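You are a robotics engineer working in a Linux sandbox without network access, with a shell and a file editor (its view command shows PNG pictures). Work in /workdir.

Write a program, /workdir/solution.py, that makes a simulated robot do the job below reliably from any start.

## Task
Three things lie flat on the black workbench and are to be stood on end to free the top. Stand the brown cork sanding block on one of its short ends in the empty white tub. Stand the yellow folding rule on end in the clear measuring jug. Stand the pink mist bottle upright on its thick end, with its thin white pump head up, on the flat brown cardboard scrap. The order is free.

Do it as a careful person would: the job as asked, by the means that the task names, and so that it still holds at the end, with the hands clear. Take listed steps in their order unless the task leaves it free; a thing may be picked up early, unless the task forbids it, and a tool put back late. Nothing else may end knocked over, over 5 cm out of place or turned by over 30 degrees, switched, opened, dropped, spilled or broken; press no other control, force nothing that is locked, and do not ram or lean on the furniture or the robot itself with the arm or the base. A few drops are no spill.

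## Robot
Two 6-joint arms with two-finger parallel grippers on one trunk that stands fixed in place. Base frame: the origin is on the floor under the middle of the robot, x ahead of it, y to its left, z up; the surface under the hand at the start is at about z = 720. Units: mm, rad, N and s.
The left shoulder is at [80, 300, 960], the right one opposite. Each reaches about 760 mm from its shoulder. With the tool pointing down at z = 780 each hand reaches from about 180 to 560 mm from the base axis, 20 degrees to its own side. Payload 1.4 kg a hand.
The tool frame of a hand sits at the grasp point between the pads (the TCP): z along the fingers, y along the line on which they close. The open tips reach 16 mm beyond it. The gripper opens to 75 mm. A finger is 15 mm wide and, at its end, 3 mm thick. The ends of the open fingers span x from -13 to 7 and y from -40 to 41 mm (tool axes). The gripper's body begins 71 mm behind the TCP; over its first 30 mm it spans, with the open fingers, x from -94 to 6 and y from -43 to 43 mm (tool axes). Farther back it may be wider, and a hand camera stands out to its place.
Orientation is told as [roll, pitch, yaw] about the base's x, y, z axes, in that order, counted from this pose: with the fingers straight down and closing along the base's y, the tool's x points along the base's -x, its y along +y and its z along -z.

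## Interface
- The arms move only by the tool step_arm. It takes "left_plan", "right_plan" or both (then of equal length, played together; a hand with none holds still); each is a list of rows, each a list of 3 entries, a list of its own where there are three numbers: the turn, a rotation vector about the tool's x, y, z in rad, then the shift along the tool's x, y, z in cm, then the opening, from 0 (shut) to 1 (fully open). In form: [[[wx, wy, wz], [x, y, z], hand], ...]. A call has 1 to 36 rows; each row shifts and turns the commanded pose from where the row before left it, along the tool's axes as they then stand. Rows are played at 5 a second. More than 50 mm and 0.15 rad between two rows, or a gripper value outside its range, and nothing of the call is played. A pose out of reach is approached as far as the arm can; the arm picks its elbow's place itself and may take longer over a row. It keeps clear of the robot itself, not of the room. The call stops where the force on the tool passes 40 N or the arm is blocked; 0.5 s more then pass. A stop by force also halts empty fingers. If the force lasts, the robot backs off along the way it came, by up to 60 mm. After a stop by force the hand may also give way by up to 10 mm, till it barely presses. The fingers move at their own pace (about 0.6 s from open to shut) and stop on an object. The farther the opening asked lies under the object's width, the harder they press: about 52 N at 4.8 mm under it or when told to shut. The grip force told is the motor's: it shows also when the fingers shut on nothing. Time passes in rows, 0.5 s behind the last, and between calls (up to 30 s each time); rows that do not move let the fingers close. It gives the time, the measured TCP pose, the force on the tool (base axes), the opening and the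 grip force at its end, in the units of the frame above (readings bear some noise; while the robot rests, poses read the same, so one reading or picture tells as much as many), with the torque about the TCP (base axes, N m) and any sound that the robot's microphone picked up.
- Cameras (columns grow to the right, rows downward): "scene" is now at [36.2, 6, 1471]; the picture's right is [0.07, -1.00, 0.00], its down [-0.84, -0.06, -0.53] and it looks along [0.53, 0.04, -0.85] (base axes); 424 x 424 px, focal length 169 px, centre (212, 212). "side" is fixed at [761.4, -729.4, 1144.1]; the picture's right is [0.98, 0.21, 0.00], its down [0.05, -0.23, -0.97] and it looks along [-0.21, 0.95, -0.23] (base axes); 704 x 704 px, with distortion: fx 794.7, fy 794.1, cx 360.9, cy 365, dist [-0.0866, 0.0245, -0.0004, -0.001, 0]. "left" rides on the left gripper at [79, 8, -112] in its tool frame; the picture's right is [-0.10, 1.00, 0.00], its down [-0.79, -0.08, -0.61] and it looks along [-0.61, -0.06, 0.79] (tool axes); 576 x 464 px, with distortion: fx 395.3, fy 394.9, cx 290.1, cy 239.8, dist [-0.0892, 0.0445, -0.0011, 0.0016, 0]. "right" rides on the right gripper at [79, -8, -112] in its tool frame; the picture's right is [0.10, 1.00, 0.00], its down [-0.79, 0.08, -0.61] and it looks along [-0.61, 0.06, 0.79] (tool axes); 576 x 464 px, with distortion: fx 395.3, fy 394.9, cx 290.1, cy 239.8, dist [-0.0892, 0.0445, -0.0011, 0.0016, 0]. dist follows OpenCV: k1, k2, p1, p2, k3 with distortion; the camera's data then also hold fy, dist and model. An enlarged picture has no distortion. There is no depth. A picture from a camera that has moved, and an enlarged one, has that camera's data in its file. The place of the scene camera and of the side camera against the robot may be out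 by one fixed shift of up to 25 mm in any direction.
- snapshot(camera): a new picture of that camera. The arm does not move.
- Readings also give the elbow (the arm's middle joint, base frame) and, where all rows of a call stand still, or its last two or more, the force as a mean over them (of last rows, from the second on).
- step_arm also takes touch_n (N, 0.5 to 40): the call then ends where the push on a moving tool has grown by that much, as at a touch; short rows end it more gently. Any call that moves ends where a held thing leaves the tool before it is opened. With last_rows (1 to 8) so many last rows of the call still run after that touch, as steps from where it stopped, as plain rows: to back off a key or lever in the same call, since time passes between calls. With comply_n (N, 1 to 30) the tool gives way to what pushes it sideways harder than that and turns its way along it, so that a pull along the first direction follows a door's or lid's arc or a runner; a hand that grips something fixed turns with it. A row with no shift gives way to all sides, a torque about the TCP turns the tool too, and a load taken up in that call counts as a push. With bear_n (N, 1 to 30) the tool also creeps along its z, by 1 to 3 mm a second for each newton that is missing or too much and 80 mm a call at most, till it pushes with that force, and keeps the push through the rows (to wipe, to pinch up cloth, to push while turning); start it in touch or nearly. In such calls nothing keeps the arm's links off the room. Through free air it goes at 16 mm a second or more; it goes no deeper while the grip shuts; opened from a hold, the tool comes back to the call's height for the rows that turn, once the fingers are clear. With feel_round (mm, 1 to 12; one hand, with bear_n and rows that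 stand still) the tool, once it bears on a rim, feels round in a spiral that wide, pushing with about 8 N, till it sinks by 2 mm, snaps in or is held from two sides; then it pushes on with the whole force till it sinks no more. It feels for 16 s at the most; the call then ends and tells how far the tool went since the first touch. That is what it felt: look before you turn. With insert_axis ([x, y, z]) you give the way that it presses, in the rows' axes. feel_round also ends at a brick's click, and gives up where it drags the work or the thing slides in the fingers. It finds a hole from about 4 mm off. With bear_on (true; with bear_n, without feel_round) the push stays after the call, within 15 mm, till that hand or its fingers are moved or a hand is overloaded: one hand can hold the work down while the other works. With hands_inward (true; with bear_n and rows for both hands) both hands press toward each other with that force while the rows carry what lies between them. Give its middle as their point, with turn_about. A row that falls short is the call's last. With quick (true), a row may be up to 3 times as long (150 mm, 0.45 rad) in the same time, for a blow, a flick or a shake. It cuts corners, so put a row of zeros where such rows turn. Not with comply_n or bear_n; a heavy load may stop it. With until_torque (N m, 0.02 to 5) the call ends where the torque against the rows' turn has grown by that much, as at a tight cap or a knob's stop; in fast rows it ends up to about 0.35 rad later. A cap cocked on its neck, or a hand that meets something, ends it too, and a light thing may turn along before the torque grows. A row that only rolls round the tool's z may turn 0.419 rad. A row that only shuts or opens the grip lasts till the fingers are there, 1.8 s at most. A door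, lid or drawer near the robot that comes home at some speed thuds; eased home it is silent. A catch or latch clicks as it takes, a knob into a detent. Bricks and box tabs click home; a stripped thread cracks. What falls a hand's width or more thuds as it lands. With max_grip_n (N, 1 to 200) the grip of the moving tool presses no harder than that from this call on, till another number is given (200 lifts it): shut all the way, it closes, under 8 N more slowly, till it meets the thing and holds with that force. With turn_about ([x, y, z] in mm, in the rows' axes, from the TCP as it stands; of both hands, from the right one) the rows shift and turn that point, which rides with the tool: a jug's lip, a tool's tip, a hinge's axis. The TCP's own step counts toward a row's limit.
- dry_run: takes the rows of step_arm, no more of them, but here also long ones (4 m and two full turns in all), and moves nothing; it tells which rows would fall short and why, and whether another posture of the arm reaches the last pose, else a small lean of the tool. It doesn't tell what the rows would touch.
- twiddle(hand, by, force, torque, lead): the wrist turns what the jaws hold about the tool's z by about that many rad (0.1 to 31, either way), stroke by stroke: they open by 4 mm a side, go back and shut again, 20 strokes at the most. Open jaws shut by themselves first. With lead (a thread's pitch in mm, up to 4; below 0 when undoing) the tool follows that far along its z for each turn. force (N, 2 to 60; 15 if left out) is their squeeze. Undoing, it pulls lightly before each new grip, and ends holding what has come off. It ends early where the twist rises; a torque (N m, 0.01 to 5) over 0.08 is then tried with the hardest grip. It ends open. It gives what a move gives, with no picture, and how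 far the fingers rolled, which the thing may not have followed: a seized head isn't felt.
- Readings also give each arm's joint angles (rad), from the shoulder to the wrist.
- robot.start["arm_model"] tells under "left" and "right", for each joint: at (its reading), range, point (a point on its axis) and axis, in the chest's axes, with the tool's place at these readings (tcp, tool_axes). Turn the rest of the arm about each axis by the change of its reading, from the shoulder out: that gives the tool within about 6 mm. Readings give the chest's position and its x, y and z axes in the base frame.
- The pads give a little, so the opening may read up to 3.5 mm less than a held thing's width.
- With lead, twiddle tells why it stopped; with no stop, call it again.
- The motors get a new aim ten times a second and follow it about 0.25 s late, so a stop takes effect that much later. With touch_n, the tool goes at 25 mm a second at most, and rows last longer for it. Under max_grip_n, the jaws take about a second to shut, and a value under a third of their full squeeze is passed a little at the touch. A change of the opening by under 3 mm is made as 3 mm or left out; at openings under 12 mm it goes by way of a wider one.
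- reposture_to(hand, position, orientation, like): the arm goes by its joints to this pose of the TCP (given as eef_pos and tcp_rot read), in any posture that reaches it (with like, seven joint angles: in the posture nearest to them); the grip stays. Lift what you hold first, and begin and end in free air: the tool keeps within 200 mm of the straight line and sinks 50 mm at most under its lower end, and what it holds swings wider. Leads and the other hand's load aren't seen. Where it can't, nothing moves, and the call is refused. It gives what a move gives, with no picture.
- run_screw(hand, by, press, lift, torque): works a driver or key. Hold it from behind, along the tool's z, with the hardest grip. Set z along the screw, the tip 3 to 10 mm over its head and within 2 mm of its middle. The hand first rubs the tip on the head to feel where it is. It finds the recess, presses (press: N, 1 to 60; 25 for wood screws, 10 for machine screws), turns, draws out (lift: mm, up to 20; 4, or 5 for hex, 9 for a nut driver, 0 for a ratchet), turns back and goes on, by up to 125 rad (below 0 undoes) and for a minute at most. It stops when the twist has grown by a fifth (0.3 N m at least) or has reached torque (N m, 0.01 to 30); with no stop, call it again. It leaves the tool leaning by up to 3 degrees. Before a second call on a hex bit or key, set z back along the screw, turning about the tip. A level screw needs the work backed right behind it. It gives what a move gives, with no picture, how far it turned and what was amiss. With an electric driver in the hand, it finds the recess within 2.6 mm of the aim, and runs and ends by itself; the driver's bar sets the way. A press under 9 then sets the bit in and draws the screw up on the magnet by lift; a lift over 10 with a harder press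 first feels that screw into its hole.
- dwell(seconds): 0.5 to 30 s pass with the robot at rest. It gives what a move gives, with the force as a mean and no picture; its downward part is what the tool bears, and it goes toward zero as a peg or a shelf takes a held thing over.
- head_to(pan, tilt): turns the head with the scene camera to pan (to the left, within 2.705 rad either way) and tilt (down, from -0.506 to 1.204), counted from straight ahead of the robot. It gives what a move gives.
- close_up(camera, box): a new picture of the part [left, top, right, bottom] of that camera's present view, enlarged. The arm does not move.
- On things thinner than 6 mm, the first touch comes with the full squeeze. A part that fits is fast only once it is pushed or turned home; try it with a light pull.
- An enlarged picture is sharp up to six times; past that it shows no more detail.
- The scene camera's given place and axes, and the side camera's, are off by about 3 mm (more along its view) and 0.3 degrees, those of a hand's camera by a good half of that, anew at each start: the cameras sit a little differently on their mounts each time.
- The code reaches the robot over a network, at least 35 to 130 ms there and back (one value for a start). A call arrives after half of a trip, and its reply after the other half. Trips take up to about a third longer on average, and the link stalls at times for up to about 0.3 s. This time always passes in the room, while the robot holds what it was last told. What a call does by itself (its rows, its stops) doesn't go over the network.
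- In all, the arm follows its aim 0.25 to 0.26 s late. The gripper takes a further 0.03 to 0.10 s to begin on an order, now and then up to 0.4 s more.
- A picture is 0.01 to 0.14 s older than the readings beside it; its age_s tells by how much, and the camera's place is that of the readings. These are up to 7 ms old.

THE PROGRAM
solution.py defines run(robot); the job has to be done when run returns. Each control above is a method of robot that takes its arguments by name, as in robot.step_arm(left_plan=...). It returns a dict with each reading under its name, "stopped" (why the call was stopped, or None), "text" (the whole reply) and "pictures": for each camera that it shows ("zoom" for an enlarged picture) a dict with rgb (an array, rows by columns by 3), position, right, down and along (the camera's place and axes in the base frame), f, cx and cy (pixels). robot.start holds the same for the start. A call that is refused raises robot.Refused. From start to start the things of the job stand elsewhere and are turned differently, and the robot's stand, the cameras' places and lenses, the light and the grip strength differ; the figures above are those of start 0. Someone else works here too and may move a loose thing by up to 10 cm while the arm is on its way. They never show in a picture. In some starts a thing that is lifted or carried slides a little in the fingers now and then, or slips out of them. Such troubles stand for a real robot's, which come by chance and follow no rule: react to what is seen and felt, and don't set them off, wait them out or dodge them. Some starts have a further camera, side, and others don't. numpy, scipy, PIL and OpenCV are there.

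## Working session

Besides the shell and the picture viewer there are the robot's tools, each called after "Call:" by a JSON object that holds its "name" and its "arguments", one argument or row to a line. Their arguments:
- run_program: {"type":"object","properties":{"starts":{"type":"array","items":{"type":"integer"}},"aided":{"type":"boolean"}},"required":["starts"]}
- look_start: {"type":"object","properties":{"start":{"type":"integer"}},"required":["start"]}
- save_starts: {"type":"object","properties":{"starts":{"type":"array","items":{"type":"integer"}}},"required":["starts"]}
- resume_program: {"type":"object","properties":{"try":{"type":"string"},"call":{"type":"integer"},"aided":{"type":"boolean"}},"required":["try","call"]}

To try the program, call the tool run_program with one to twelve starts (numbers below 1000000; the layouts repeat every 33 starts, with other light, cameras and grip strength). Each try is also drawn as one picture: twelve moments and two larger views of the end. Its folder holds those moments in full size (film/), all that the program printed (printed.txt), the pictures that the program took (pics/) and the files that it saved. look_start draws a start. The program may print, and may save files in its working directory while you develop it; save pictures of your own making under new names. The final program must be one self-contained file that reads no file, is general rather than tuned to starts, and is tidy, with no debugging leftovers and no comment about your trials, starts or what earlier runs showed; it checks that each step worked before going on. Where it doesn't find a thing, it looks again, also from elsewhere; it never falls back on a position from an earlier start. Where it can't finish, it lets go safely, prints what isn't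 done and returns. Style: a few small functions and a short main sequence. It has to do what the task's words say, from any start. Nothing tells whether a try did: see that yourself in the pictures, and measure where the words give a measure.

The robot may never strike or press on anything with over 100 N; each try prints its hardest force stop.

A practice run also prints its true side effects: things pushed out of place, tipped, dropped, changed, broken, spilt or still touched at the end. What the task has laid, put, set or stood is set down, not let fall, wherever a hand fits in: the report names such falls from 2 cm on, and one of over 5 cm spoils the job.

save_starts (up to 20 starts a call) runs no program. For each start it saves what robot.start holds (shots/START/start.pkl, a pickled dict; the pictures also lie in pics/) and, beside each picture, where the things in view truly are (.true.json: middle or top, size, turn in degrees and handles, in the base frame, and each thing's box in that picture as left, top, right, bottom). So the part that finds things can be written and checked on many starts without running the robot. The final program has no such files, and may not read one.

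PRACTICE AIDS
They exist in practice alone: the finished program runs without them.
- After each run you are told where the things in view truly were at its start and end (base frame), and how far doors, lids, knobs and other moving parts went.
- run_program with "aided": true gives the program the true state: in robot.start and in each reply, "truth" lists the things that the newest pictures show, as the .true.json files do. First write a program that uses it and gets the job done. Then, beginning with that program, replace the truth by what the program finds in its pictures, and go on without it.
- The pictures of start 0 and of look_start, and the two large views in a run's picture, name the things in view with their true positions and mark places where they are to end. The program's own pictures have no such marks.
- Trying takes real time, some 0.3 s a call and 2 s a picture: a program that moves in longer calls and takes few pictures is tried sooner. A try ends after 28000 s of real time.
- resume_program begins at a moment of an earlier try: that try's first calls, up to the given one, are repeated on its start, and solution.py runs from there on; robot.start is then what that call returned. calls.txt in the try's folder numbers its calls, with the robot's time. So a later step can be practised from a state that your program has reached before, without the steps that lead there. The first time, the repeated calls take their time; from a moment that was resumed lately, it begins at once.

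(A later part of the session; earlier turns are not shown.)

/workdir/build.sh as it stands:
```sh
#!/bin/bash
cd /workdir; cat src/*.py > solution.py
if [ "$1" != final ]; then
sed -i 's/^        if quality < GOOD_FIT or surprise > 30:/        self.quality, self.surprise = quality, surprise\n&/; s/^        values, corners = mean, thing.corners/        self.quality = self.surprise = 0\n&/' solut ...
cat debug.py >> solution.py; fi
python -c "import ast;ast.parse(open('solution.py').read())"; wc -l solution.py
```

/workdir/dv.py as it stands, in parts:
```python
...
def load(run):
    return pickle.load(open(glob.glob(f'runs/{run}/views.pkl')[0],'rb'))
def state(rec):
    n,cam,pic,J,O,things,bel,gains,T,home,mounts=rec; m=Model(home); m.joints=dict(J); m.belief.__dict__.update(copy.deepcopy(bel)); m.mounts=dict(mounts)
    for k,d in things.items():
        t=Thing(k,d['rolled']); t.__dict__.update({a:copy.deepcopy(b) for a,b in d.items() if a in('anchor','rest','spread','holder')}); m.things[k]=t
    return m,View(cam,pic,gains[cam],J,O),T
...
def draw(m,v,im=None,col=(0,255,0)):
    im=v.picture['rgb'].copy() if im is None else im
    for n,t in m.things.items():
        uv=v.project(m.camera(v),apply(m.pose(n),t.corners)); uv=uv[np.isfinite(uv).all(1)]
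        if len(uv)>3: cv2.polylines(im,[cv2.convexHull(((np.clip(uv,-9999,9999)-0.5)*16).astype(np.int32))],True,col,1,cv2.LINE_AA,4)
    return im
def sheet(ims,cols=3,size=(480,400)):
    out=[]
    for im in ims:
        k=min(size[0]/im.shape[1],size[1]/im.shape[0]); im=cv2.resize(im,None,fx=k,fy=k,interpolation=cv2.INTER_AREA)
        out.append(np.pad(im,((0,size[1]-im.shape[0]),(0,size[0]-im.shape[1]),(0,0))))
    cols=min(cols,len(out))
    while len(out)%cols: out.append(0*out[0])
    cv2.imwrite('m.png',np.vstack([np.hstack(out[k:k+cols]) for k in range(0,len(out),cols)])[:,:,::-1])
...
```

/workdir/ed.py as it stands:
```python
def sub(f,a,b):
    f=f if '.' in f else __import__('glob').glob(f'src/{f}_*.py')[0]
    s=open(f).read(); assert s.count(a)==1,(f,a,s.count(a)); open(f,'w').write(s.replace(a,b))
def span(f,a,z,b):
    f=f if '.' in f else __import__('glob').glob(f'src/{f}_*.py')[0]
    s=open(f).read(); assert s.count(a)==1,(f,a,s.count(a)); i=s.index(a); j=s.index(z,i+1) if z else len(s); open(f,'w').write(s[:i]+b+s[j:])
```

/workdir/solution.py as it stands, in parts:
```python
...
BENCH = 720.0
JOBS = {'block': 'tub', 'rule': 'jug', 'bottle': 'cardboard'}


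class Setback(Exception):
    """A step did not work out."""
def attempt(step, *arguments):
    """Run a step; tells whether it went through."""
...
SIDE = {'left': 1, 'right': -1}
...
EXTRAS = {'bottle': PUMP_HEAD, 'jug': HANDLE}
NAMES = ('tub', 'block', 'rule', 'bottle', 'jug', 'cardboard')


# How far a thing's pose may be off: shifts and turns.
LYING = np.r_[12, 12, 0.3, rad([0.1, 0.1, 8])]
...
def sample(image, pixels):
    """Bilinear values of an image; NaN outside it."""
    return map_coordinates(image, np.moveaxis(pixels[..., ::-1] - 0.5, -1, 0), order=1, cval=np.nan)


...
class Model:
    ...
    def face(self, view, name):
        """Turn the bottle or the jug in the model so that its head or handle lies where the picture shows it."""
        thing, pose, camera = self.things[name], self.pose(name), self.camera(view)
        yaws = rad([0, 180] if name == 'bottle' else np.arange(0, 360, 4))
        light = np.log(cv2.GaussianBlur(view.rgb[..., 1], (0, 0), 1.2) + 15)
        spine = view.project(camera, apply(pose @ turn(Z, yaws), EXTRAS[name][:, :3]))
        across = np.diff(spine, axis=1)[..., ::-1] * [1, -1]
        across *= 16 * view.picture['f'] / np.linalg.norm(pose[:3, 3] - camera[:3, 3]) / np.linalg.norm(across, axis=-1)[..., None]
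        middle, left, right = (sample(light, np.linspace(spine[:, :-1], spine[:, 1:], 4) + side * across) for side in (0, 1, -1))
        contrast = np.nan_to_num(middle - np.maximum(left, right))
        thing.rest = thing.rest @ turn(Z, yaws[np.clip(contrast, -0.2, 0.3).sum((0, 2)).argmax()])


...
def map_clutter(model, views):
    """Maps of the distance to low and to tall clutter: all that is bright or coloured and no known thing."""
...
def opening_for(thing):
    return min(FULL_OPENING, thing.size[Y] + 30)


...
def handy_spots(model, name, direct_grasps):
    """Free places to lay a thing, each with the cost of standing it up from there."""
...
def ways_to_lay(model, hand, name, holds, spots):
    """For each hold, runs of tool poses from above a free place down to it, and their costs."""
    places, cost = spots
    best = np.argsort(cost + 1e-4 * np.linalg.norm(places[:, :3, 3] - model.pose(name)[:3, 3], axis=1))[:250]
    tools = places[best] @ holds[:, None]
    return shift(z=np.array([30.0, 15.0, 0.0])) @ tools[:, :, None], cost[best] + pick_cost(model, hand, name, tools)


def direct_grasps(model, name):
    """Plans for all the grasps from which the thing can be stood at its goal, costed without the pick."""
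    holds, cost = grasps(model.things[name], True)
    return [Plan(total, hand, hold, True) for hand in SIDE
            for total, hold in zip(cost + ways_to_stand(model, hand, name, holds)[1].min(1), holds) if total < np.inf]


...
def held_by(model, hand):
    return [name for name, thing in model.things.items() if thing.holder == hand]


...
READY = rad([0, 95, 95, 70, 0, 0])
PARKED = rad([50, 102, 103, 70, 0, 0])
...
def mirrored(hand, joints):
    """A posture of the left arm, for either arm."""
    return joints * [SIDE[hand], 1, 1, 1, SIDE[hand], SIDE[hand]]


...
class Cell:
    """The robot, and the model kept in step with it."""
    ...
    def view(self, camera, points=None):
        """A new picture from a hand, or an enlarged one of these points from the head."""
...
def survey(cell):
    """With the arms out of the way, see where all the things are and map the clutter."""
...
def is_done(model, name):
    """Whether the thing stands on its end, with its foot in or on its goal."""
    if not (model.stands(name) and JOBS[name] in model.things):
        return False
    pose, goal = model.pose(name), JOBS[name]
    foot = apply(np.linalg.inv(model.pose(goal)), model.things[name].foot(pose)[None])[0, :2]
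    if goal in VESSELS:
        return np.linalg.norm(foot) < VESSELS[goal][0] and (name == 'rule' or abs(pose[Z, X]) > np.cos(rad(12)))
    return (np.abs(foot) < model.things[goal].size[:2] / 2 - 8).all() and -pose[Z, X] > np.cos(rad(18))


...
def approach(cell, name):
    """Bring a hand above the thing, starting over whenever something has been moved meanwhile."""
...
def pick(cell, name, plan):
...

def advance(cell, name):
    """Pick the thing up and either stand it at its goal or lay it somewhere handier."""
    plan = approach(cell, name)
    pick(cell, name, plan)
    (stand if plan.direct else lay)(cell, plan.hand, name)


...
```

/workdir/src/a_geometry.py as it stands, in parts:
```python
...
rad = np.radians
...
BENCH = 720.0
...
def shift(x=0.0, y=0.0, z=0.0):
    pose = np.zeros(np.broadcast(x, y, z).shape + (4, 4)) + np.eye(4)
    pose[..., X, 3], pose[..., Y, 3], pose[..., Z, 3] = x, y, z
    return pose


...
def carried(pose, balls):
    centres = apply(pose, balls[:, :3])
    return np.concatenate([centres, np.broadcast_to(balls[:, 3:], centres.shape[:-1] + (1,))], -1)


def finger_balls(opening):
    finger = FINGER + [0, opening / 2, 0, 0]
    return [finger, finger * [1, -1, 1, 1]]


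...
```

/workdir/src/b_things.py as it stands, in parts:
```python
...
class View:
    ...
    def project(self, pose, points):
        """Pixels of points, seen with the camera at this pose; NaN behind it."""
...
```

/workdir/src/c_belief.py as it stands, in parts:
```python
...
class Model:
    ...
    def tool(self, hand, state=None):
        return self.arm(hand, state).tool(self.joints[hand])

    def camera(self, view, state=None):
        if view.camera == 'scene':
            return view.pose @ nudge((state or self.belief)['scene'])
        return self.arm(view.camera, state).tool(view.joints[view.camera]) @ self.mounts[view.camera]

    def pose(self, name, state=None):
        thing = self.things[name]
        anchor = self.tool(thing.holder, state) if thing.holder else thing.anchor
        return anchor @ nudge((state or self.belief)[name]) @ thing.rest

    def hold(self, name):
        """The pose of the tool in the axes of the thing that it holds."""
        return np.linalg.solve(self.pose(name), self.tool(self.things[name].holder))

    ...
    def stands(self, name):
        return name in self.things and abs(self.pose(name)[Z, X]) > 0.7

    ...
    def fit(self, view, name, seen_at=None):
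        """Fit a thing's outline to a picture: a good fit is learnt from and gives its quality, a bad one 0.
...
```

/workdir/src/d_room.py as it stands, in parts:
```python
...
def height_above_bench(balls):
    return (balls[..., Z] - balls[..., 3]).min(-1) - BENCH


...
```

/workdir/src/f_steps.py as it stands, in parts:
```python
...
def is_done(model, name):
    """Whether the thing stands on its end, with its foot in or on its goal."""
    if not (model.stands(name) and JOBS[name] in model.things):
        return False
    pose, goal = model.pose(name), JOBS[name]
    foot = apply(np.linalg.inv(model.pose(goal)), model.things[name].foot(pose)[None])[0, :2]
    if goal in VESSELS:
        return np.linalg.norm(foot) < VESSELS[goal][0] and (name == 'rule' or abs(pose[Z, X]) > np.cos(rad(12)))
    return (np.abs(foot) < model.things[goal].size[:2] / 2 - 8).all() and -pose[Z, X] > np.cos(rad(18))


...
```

```bash
cd /workdir && cat > t_st.py <<'E'
from dv import *
# standing block fits in all runs
rows=[]; ims=[]
for run in sorted(sum((glob.glob(f'runs/{a}*') for a in sys.argv[1:]),[])):
    try: V=load(run[5:])
    except Exception: continue
    for i,rec in enumerate(V):
        if rec[1]!='scene' or 'block' not in rec[5] or rec[5]['block']['holder']: continue
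        m,v,T=state(rec)
        if not m.stands('block'): continue
        uv=v.project(m.camera(v),m.pose('block')[None,:3,3])[0]
        if np.abs(uv-v.shape[0]/2).max()>12 or v.picture['f']<800: continue
        rows.append((run,i,rec)); break
pickle.dump(rows,open('standing.pkl','wb')); print(len(rows))
E
python t_st.py 015 016 017 018 019 020 021; cat > t_st2.py <<'E'
from dv import *
ims=[]
for run,i,rec in pickle.load(open('standing.pkl','rb')):
    m,v,T=state(rec); t=T['sanding block']; line=''
    th=m.things['block']; P=m.pose('block')
    for k in range(5):
        q=m.fit(v,'block'); line+=' %.0f'%np.degrees(np.arcsin(min(1,abs(m.pose('block')[2,0]))))
    R=m.pose('block'); ax=R[:3,0]*np.sign(R[2,0])
    print(run[5:],t['tilt'],line,'q%.2f'%m.quality,'axis',np.degrees(ax[:2]).round(),'thin',R[:2,2].round(2))
    if abs(ax[2])<np.cos(rad(8)):
        im=draw(m,v); c=v.shape[0]//2; ims.append(cv2.resize(im[c-90:c+50,c-70:c+70],None,fx=3,fy=3,interpolation=cv2.INTER_CUBIC))
sheet(ims[:8],4,(360,360))
E
python t_st2.py
```

```text
46
015_start106 90  88 88 88 88 88 q0.93 axis [-2. -1.] thin [-1.  -0.2]
015_start107 90  88 87 87 87 87 q1.00 axis [-3.  0.] thin [-1.  0.]
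015_start108 90  86 85 84 84 83 q0.94 axis [-6.  3.] thin [-0.8  0.6]
015_start13 90  88 87 87 87 87 q1.00 axis [-3.  0.] thin [-1.  -0.1]
015_start18 90  89 88 88 87 87 q0.96 axis [-3. -1.] thin [-1.  -0.2]
015_start30 90  87 87 86 86 86 q1.00 axis [-4. -1.] thin [-1.  -0.1]
016_start109 90  87 87 87 87 87 q1.00 axis [-3. -0.] thin [-1.  -0.1]
016_start110 90  88 87 87 87 87 q1.00 axis [-3. -1.] thin [-1.  -0.2]
016_start111 90  88 88 88 88 88 q1.00 axis [-1. -1.] thin [-1.  -0.3]
016_start112 90  88 87 87 87 87 q1.00 axis [-3. -0.] thin [-1.  -0.2]
016_start113 90  85 84 84 83 83 q0.96 axis [-6.  4.] thin [-0.8  0.5]
016_start63 90  87 87 86 86 86 q1.00 axis [-4.  1.] thin [-1.  -0.1]
017_start114 90  87 87 87 87 87 q1.00 axis [-3. -2.] thin [-0.9 -0.4]
017_start115 90  87 86 85 85 85 q1.00 axis [-5.  2.] thin [-0.8  0.7]
017_start116 90  88 88 88 88 88 q0.97 axis [-2. -1.] thin [-1.  -0.2]
017_start117 90  89 89 89 89 89 q1.00 axis [-1. -1.] thin [-1.  -0.2]
017_start118 90  87 86 85 85 85 q1.00 axis [-5. -2.] thin [-0.9 -0.5]
017_start119 90  88 88 88 88 88 q1.00 axis [-2. -0.] thin [-1.  -0.1]
017_start120 90  86 85 85 84 84 q0.92 axis [-5.  3.] thin [-0.8  0.6]
017_start121 90  87 86 84 84 83 q1.00 axis [-6.  2.] thin [-1.  -0.1]
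018_start114 69  69 70 70 71 71 q0.89 axis [17.  8.] thin [-0.9 -0.3]
018_start122 66  67 67 67 67 67 q0.94 axis [ 16. -15.] thin [-0.7  0.6]
018_start131 90  89 88 88 87 87 q1.00 axis [-2. -1.] thin [-0.9 -0.3]
019_start129 90  84 83 83 83 83 q1.00 axis [-7.  0.] thin [-1.  -0.1]
019_start132 90  88 88 88 88 88 q1.00 axis [-2. -1.] thin [-0.9 -0.3]
019_start134 90  88 88 88 88 88 q1.00 axis [-2. -1.] thin [-0.9 -0.3]
019_start135 90  88 87 87 87 87 q1.00 axis [-2. -1.] thin [-0.9 -0.3]
019_start137 90  85 84 83 83 83 q0.94 axis [-7.  4.] thin [-0.9  0.5]
019_start138 90  88 88 88 88 88 q1.00 axis [-1. -1.] thin [-0.9 -0.3]
019_start145 90  83 83 83 83 83 q1.00 axis [-7. -0.] thin [-1.  -0.1]
019_start178 90  85 85 85 86 86 q1.00 axis [-4.  0.] thin [-1.  -0.1]
020_start116 90  88 88 88 88 88 q1.00 axis [-2. -1.] thin [-1.  -0.2]
020_start123 90  88 88 88 88 88 q1.00 axis [-1. -2.] thin [-1.  -0.2]
020_start124 90  88 88 88 88 88 q1.00 axis [-1. -2.] thin [-0.9 -0.3]
020_start125 90  87 87 87 87 87 q1.00 axis [-3.  0.] thin [-1.  -0.1]
020_start126 90  87 86 86 86 85 q1.00 axis [-5.  0.] thin [-1.  -0.1]
020_start129 90  86 85 85 85 84 q1.00 axis [-6.  1.] thin [-1. -0.]
020_start137 90  85 84 84 84 83 q0.94 axis [-5.  4.] thin [-0.8  0.5]
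021_start127 90  88 87 87 87 86 q1.00 axis [-4. -1.] thin [-0.9 -0.4]
021_start128 90  80 79 78 78 78 q1.00 axis [-11.   6.] thin [-0.8  0.6]
021_start130 90  88 88 87 87 87 q1.00 axis [-2. -1.] thin [-0.9 -0.4]
021_start133 90  87 86 85 85 85 q0.93 axis [-5.  2.] thin [-0.8  0.6]
021_start136 90  85 84 83 83 83 q0.94 axis [-6.  4.] thin [-0.8  0.6]
021_start139 90  88 88 88 88 88 q1.00 axis [-2. -1.] thin [-1.  -0.2]
021_start140 90  86 85 85 85 84 q1.00 axis [-6.  0.] thin [-1.  -0.2]
021_start141 90  86 85 85 84 84 q0.92 axis [-4.  4.] thin [-0.8  0.6]
```

View /workdir/m.png

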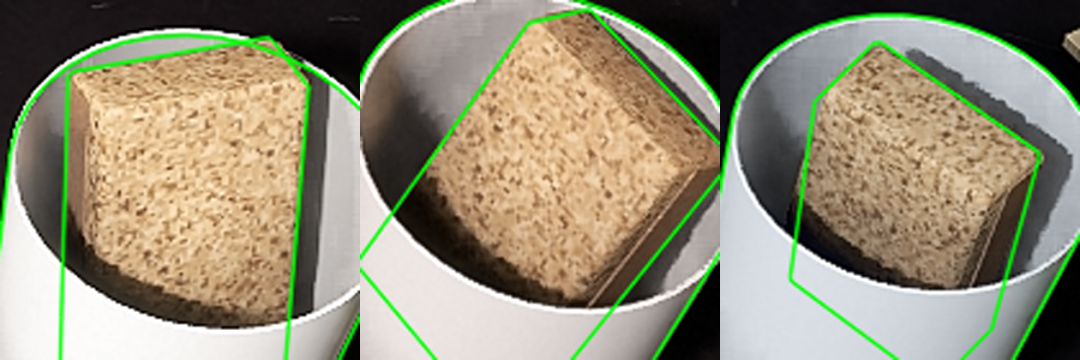

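```bash
cd /workdir && python - <<'E'
from ed import *
sub('f','np.cos(rad(12))','np.cos(rad(14))')
E
grep -v glide runs/021_start133/log.txt | sed -n '5,60p' | cut -c1-170 | awk '{k=$1 $2; c[k]++} c[k]<3 || !/ try /' | head -30; python dv.py 021_start133 22 23 24 25 26 27 28
```

```text
[29 p17] calib right [ 0.4  0.2 -0.4 -2.1 -3.8  2.1] [0.4 0.4 0.6 0.8 0.3 0.6] err [ 2.1  3.8 -0.1] tilt 0/0
[29 p17] PLAN block left fetch a-10 b0 u-18 c1.73 [526.1 110.8]
[33 p20] track left block seen q0.99 s3 err [ 2.7  2.6 -0.1] tilt 0/0
[35 p21] track left block seen q0.96 s8 err [ 2.1  1.6 -0.1] tilt 0/0
[41 p22] grip block width 61.2
[44 p24]   try left block ok q0.91 s0 err [2.5 2.  1.9] tilt 3/2 [-0.5 -0.1 -0.7 -0.2  0.5 -0.2]
[44 p24]   try scene block NO q0.00 s0 err [2.5 2.  1.9] tilt 3/2 [-0.5 -0.1 -0.7 -0.2  0.5 -0.2]
[48 p26]   try left block ok q0.87 s0 err [-2.1  3.   0.7] tilt 2/0 [ 0.2 -0.2 -0.6  0.3  0.2  0. ]
[48 p26]   try scene block ok q1.00 s1 err [-0.6  2.5  1.1] tilt 2/0 [ 0.  -0.3 -0.2  0.2 -0.  -0. ]
[50 p28] SETBACK there is no way to set the block down
[62 p28] descend 1.9 lag z [-0.9  1.8 -0.5  1.5  1.2  0.9  1.4  5.1  8.5] xy [1 1 2 0 0 1 1 1 0] F [-1.5, 1.2, 2.3] err [-0.6 -2.4  3.6] tilt 0/1
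[67 p30] PLAN block left fetch a-15 b5 u-3 c1.66 [527.7 112.4]
[71 p33] track left block seen q1.00 s3 err [1.  1.9 0. ] tilt 0/0
[73 p34] track left block seen q0.94 s4 err [0.8 1.5 0. ] tilt 0/0
[79 p35] grip block width 61.9
[82 p37]   try left block ok q0.89 s1 err [2.2 1.8 0.7] tilt 3/2 [ 0.3 -0.   0.1  3.6  0.1 -0.7]
[82 p37]   try scene block NO q0.00 s0 err [2.2 1.8 0.7] tilt 3/2 [ 0.3 -0.   0.1  3.6  0.1 -0.7]
```

View /workdir/m.png

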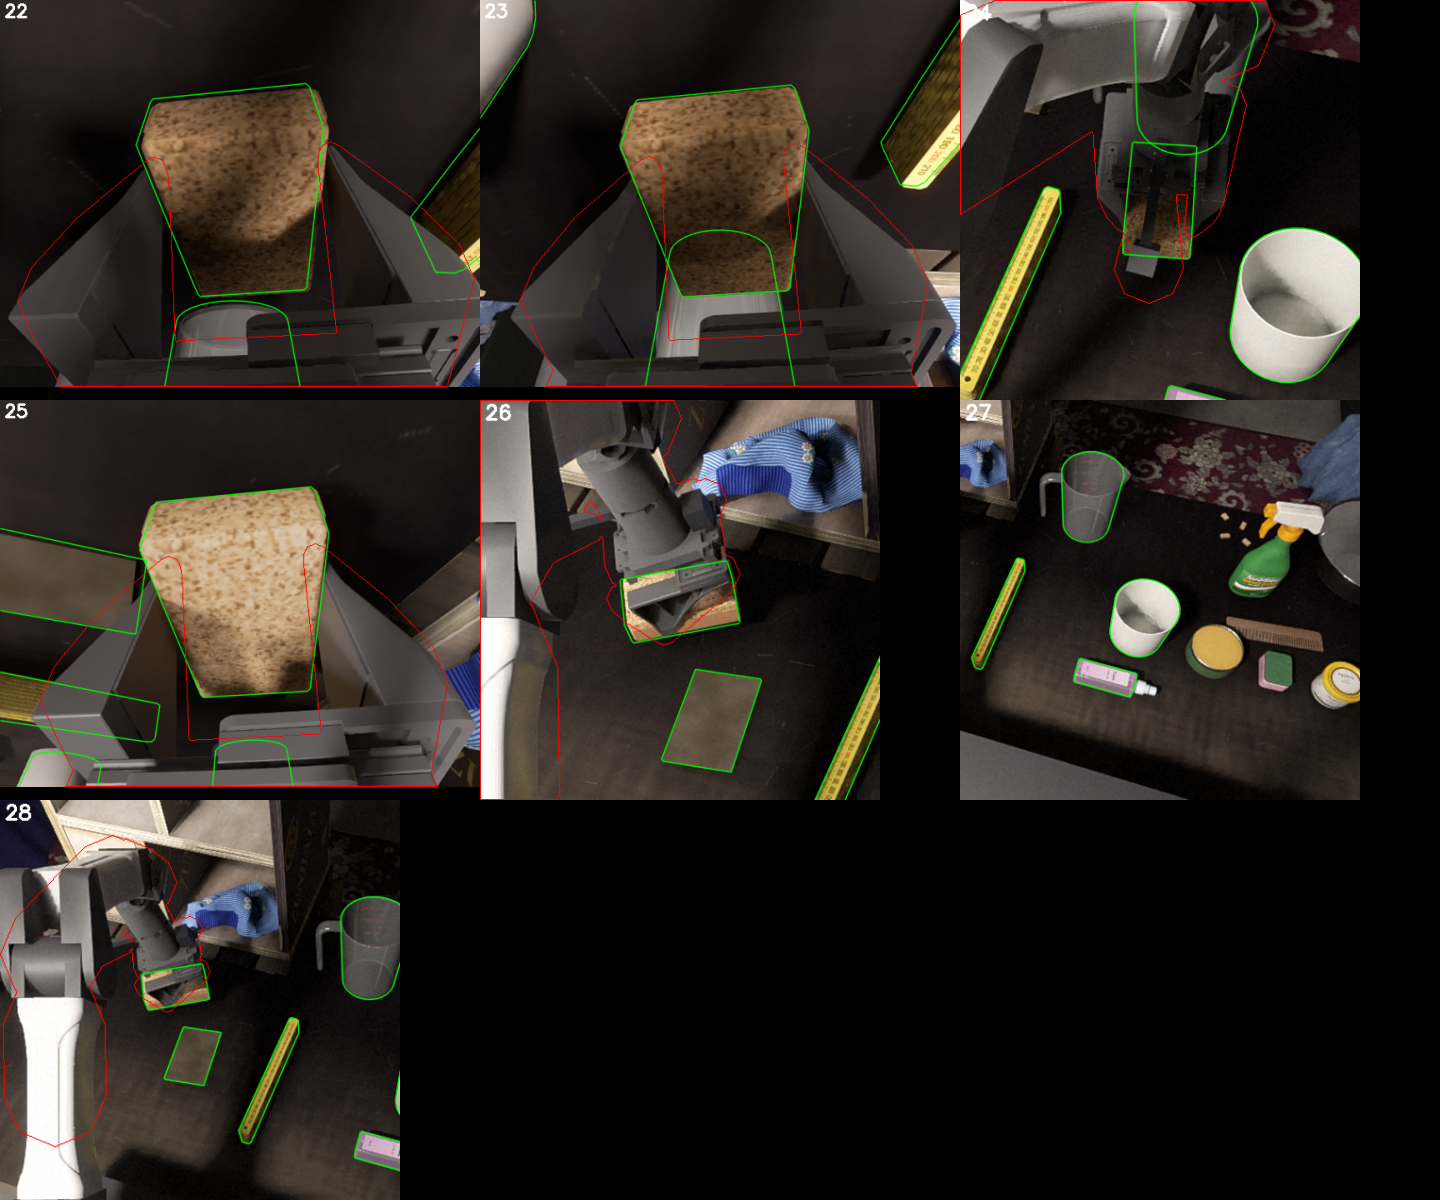

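```bash
cd /workdir && cat > t_133.py <<'E'
from dv import *
V=load('021_start133')
for i in (21,22,24,26,27):
    m,v,T=state(V[i]); 
    if not m.things['block'].holder: continue
    H=m.hold('block'); print(i+1,H[:3,3],height_above_bench(carried(shift(z=BENCH+15)@H,np.vstack(finger_balls(75)))), 'true height', T['sanding block']['centre'], m.pose('block')[:3,3])
m,v,T=state(V[21]); print(height_above_bench(carried(m.tool('left'),np.vstack(finger_balls(75)))))
E
python t_133.py; grep glide runs/021_start133/log.txt | head -8
```

```text
23 [-22.2   0.    2.7] 1.4045621660657162 true height [534.0, 103.0, 788.0] [536.2 105.  789.3]
25 [-22.5   0.1   1.9] 0.5095871319406342 true height [542.0, 437.0, 766.0] [540.3 439.9 766.3]
27 [-21.4   0.4   0. ] -1.3981266430164396 true height [543.0, 437.0, 766.0] [541.1 439.6 768.1]
28 [-21.4   0.4   0. ] -1.3981266430164396 true height [543.0, 437.0, 766.0] [541.1 439.6 768.1]
1.9264941861209763
[34 p20] glide left miss [-0.4 -0.7  0. ] F [-5.0, 3.2, 1.7]
[36 p21] glide left miss [ 0.5  0.2 -1. ] F [-8.6, 4.3, 0.7]
[37 p21] glide left miss [2.6 1.3 3.3] F [-2.0, 1.1, 1.8]
[38 p21] glide left miss [1.3 0.8 1.3] F [-0.3, 0.1, 2.3]
[39 p21] glide left miss [-3.8 -1.7 -2.2] F [-4.0, 1.1, 1.5]
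[72 p33] glide left miss [ 0.3 -0.1  0.2] F [-4.5, 3.4, 1.1]
[74 p34] glide left miss [2.4 1.1 1.6] F [-10.0, 6.0, 0.9]
[75 p34] glide left miss [-0.4 -0.1  0.3] F [-4.7, 2.1, 2.0]
```

```bash
cd /workdir && python - <<'E'
from ed import *
sub('d','''    tools = places[best] @ holds[:, None]
''','''    tools = places[best] @ holds[:, None]
    tips = height_above_bench(carried(tools, np.vstack(finger_balls(opening_for(model.things[name])))))
    tools = shift(z=np.maximum(4 - tips, 0)) @ tools
''')
E
cat >> t_133.py <<'E'
m,v,T=state(V[27]); m.clutter=map_clutter(m,[state(V[26])[1],v]); sp=handy_spots(m,'block',direct_grasps(m,'block')); print(ways_to_lay(m,'left','block',m.hold('block')[None],sp)[1].min())
E
python t_133.py | tail -1; ./build.sh final; python -m pyflakes solution.py 2>&1 | head; awk 'length>125' solution.py; grep -n -B2 '^# -----' solution.py | head -60
```

```text
0.47649562906039666
1247 solution.py
python3.13: No module named pyflakes
        across *= 16 * view.picture['f'] / np.linalg.norm(pose[:3, 3] - camera[:3, 3]) / np.linalg.norm(across, axis=-1)[..., None]
        middle, left, right = (sample(light, np.linspace(spine[:, :-1], spine[:, 1:], 4) + side * across) for side in (0, 1, -1))
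34-
35-
36:# ---------------------------------------------------------------- poses
--
80-
81-
82:# ---------------------------------------------------------------- the arms
--
151-
152-
153:# ---------------------------------------------------------------- the things
--
233-
234-
235:# ---------------------------------------------------------------- pictures
--
386-
387-
388:# ---------------------------------------------------------------- estimation
--
612-
613-
614:# ---------------------------------------------------------------- free space
--
658-
659-
660:# ---------------------------------------------------------------- planning
--
824-
825-
826:# ---------------------------------------------------------------- the robot
--
953-
954-
955:# ---------------------------------------------------------------- looking
--
1069-
1070-
1071:# ---------------------------------------------------------------- handling
```

```bash
cd /workdir && python - <<'E'
from ed import *
span('c','        across = np.diff(spine','        contrast =','''        width = 16 * view.picture['f'] / np.linalg.norm(pose[:3, 3] - camera[:3, 3])
        across = np.diff(spine, axis=1)[..., ::-1] * [1, -1]
        across *= width / np.linalg.norm(across, axis=-1, keepdims=True)
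        line = np.linspace(spine[:, :-1], spine[:, 1:], 4)
        middle, left, right = (sample(light, line + side * across) for side in (0, 1, -1))
''')
sub('f','''    if not (model.stands(name) and JOBS[name] in model.things):
        return False''','''    if not (model.stands(name) and JOBS[name] in model.things) or model.things[name].holder:
        return False''')
span('f','def advance(cell, name):',None,'''# ---------------------------------------------------------------- the job

def take_stock(cell, thorough=False):
    """Survey the bench, and look for whatever is missing from elsewhere."""
    survey(cell)
    for hand in SIDE:
        if thorough or len(cell.model.things) < len(NAMES):
            attempt(look_around, cell, hand)


def get_ready(cell):
    """Calibrate the hands, take them out of the head's view and find the things."""
    for hand in SIDE:
        attempt(centre_camera, cell, hand)
        attempt(cell.follow, hand, [READY, mirrored(hand, PARKED)])
    take_stock(cell, thorough=True)


def advance(cell, name):
    """Pick the thing up and either stand it at its goal or lay it somewhere handier."""
    for needed in {name, JOBS[name]} - set(cell.model.things):
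        raise Setback(f'the {needed} is nowhere to be seen')
    plan = approach(cell, name)
    pick(cell, name, plan)
    (stand if plan.direct else lay)(cell, plan.hand, name)


def recover(cell):
    for hand in SIDE:
        if not any(attempt(free_hand, cell, hand) for _ in range(6)) and held_by(cell.model, hand):
            raise Setback(f'the {hand} hand cannot put its load down')


def work_on(cell, name):
    """Handle a thing until it is seen to stand at its goal, or it is time to leave it for the next round."""
    for _ in range(5):
        if is_done(cell.model, name):
            return
        if not attempt(advance, cell, name):
            recover(cell)
        take_stock(cell)


def run(robot):
    cell = Cell(robot)
    get_ready(cell)
    for name in ROUNDS * list(JOBS):
        if not attempt(work_on, cell, name):
            break
    for name, goal in JOBS.items():
        if not is_done(cell.model, name):
            print(f'Not done: the {name} does not stand at the {goal}.')
''')
sub('f','''    for needed in {name, JOBS[name]} - set(cell.model.things):
        raise Setback(f'the {needed} is nowhere to be seen')
''','''    for needed in (name, JOBS[name]):
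        if needed not in cell.model.things:
            raise Setback(f'the {needed} is nowhere to be seen')
''')
sub('a','''JOBS = {'block': 'tub', 'rule': 'jug', 'bottle': 'cardboard'}
''','''JOBS = {'block': 'tub', 'rule': 'jug', 'bottle': 'cardboard'}
ROUNDS = 3  # how often the list of jobs is gone through
''')
sub('b','''NAMES = ('tub', 'block', 'rule', 'bottle', 'jug', 'cardboard')


''','''NAMES = ('tub', 'block', 'rule', 'bottle', 'jug', 'cardboard')

''')
E
./build.sh final; python - <<'E'
import ast,re
src=open('/workdir/solution.py').read(); t=ast.parse(src)
names=[n.name for n in ast.walk(t) if isinstance(n,(ast.FunctionDef,ast.ClassDef))]+[x.id for n in t.body if isinstance(n,ast.Assign) for x in ast.walk(n.targets[0]) if isinstance(x,ast.Name)]
print([n for n in names if len(re.findall(r'\b'+n+r'\b',src))<2])
print(sorted(((n.end_lineno-n.lineno+1,n.name) for n in ast.walk(t) if isinstance(n,ast.FunctionDef)),reverse=True)[:8])
E
grep -n "open(\|truth\|pickle\|start [0-9]" solution.py; cp solution.py old/final_a.py
```

```text
1266 solution.py
['__getitem__', 'TIP']
[(51, 'fit'), (32, 'search'), (23, 'route'), (20, 'track'), (20, 'grasps'), (19, 'straddle'), (19, 'plan_pick'), (18, 'choose')]
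```

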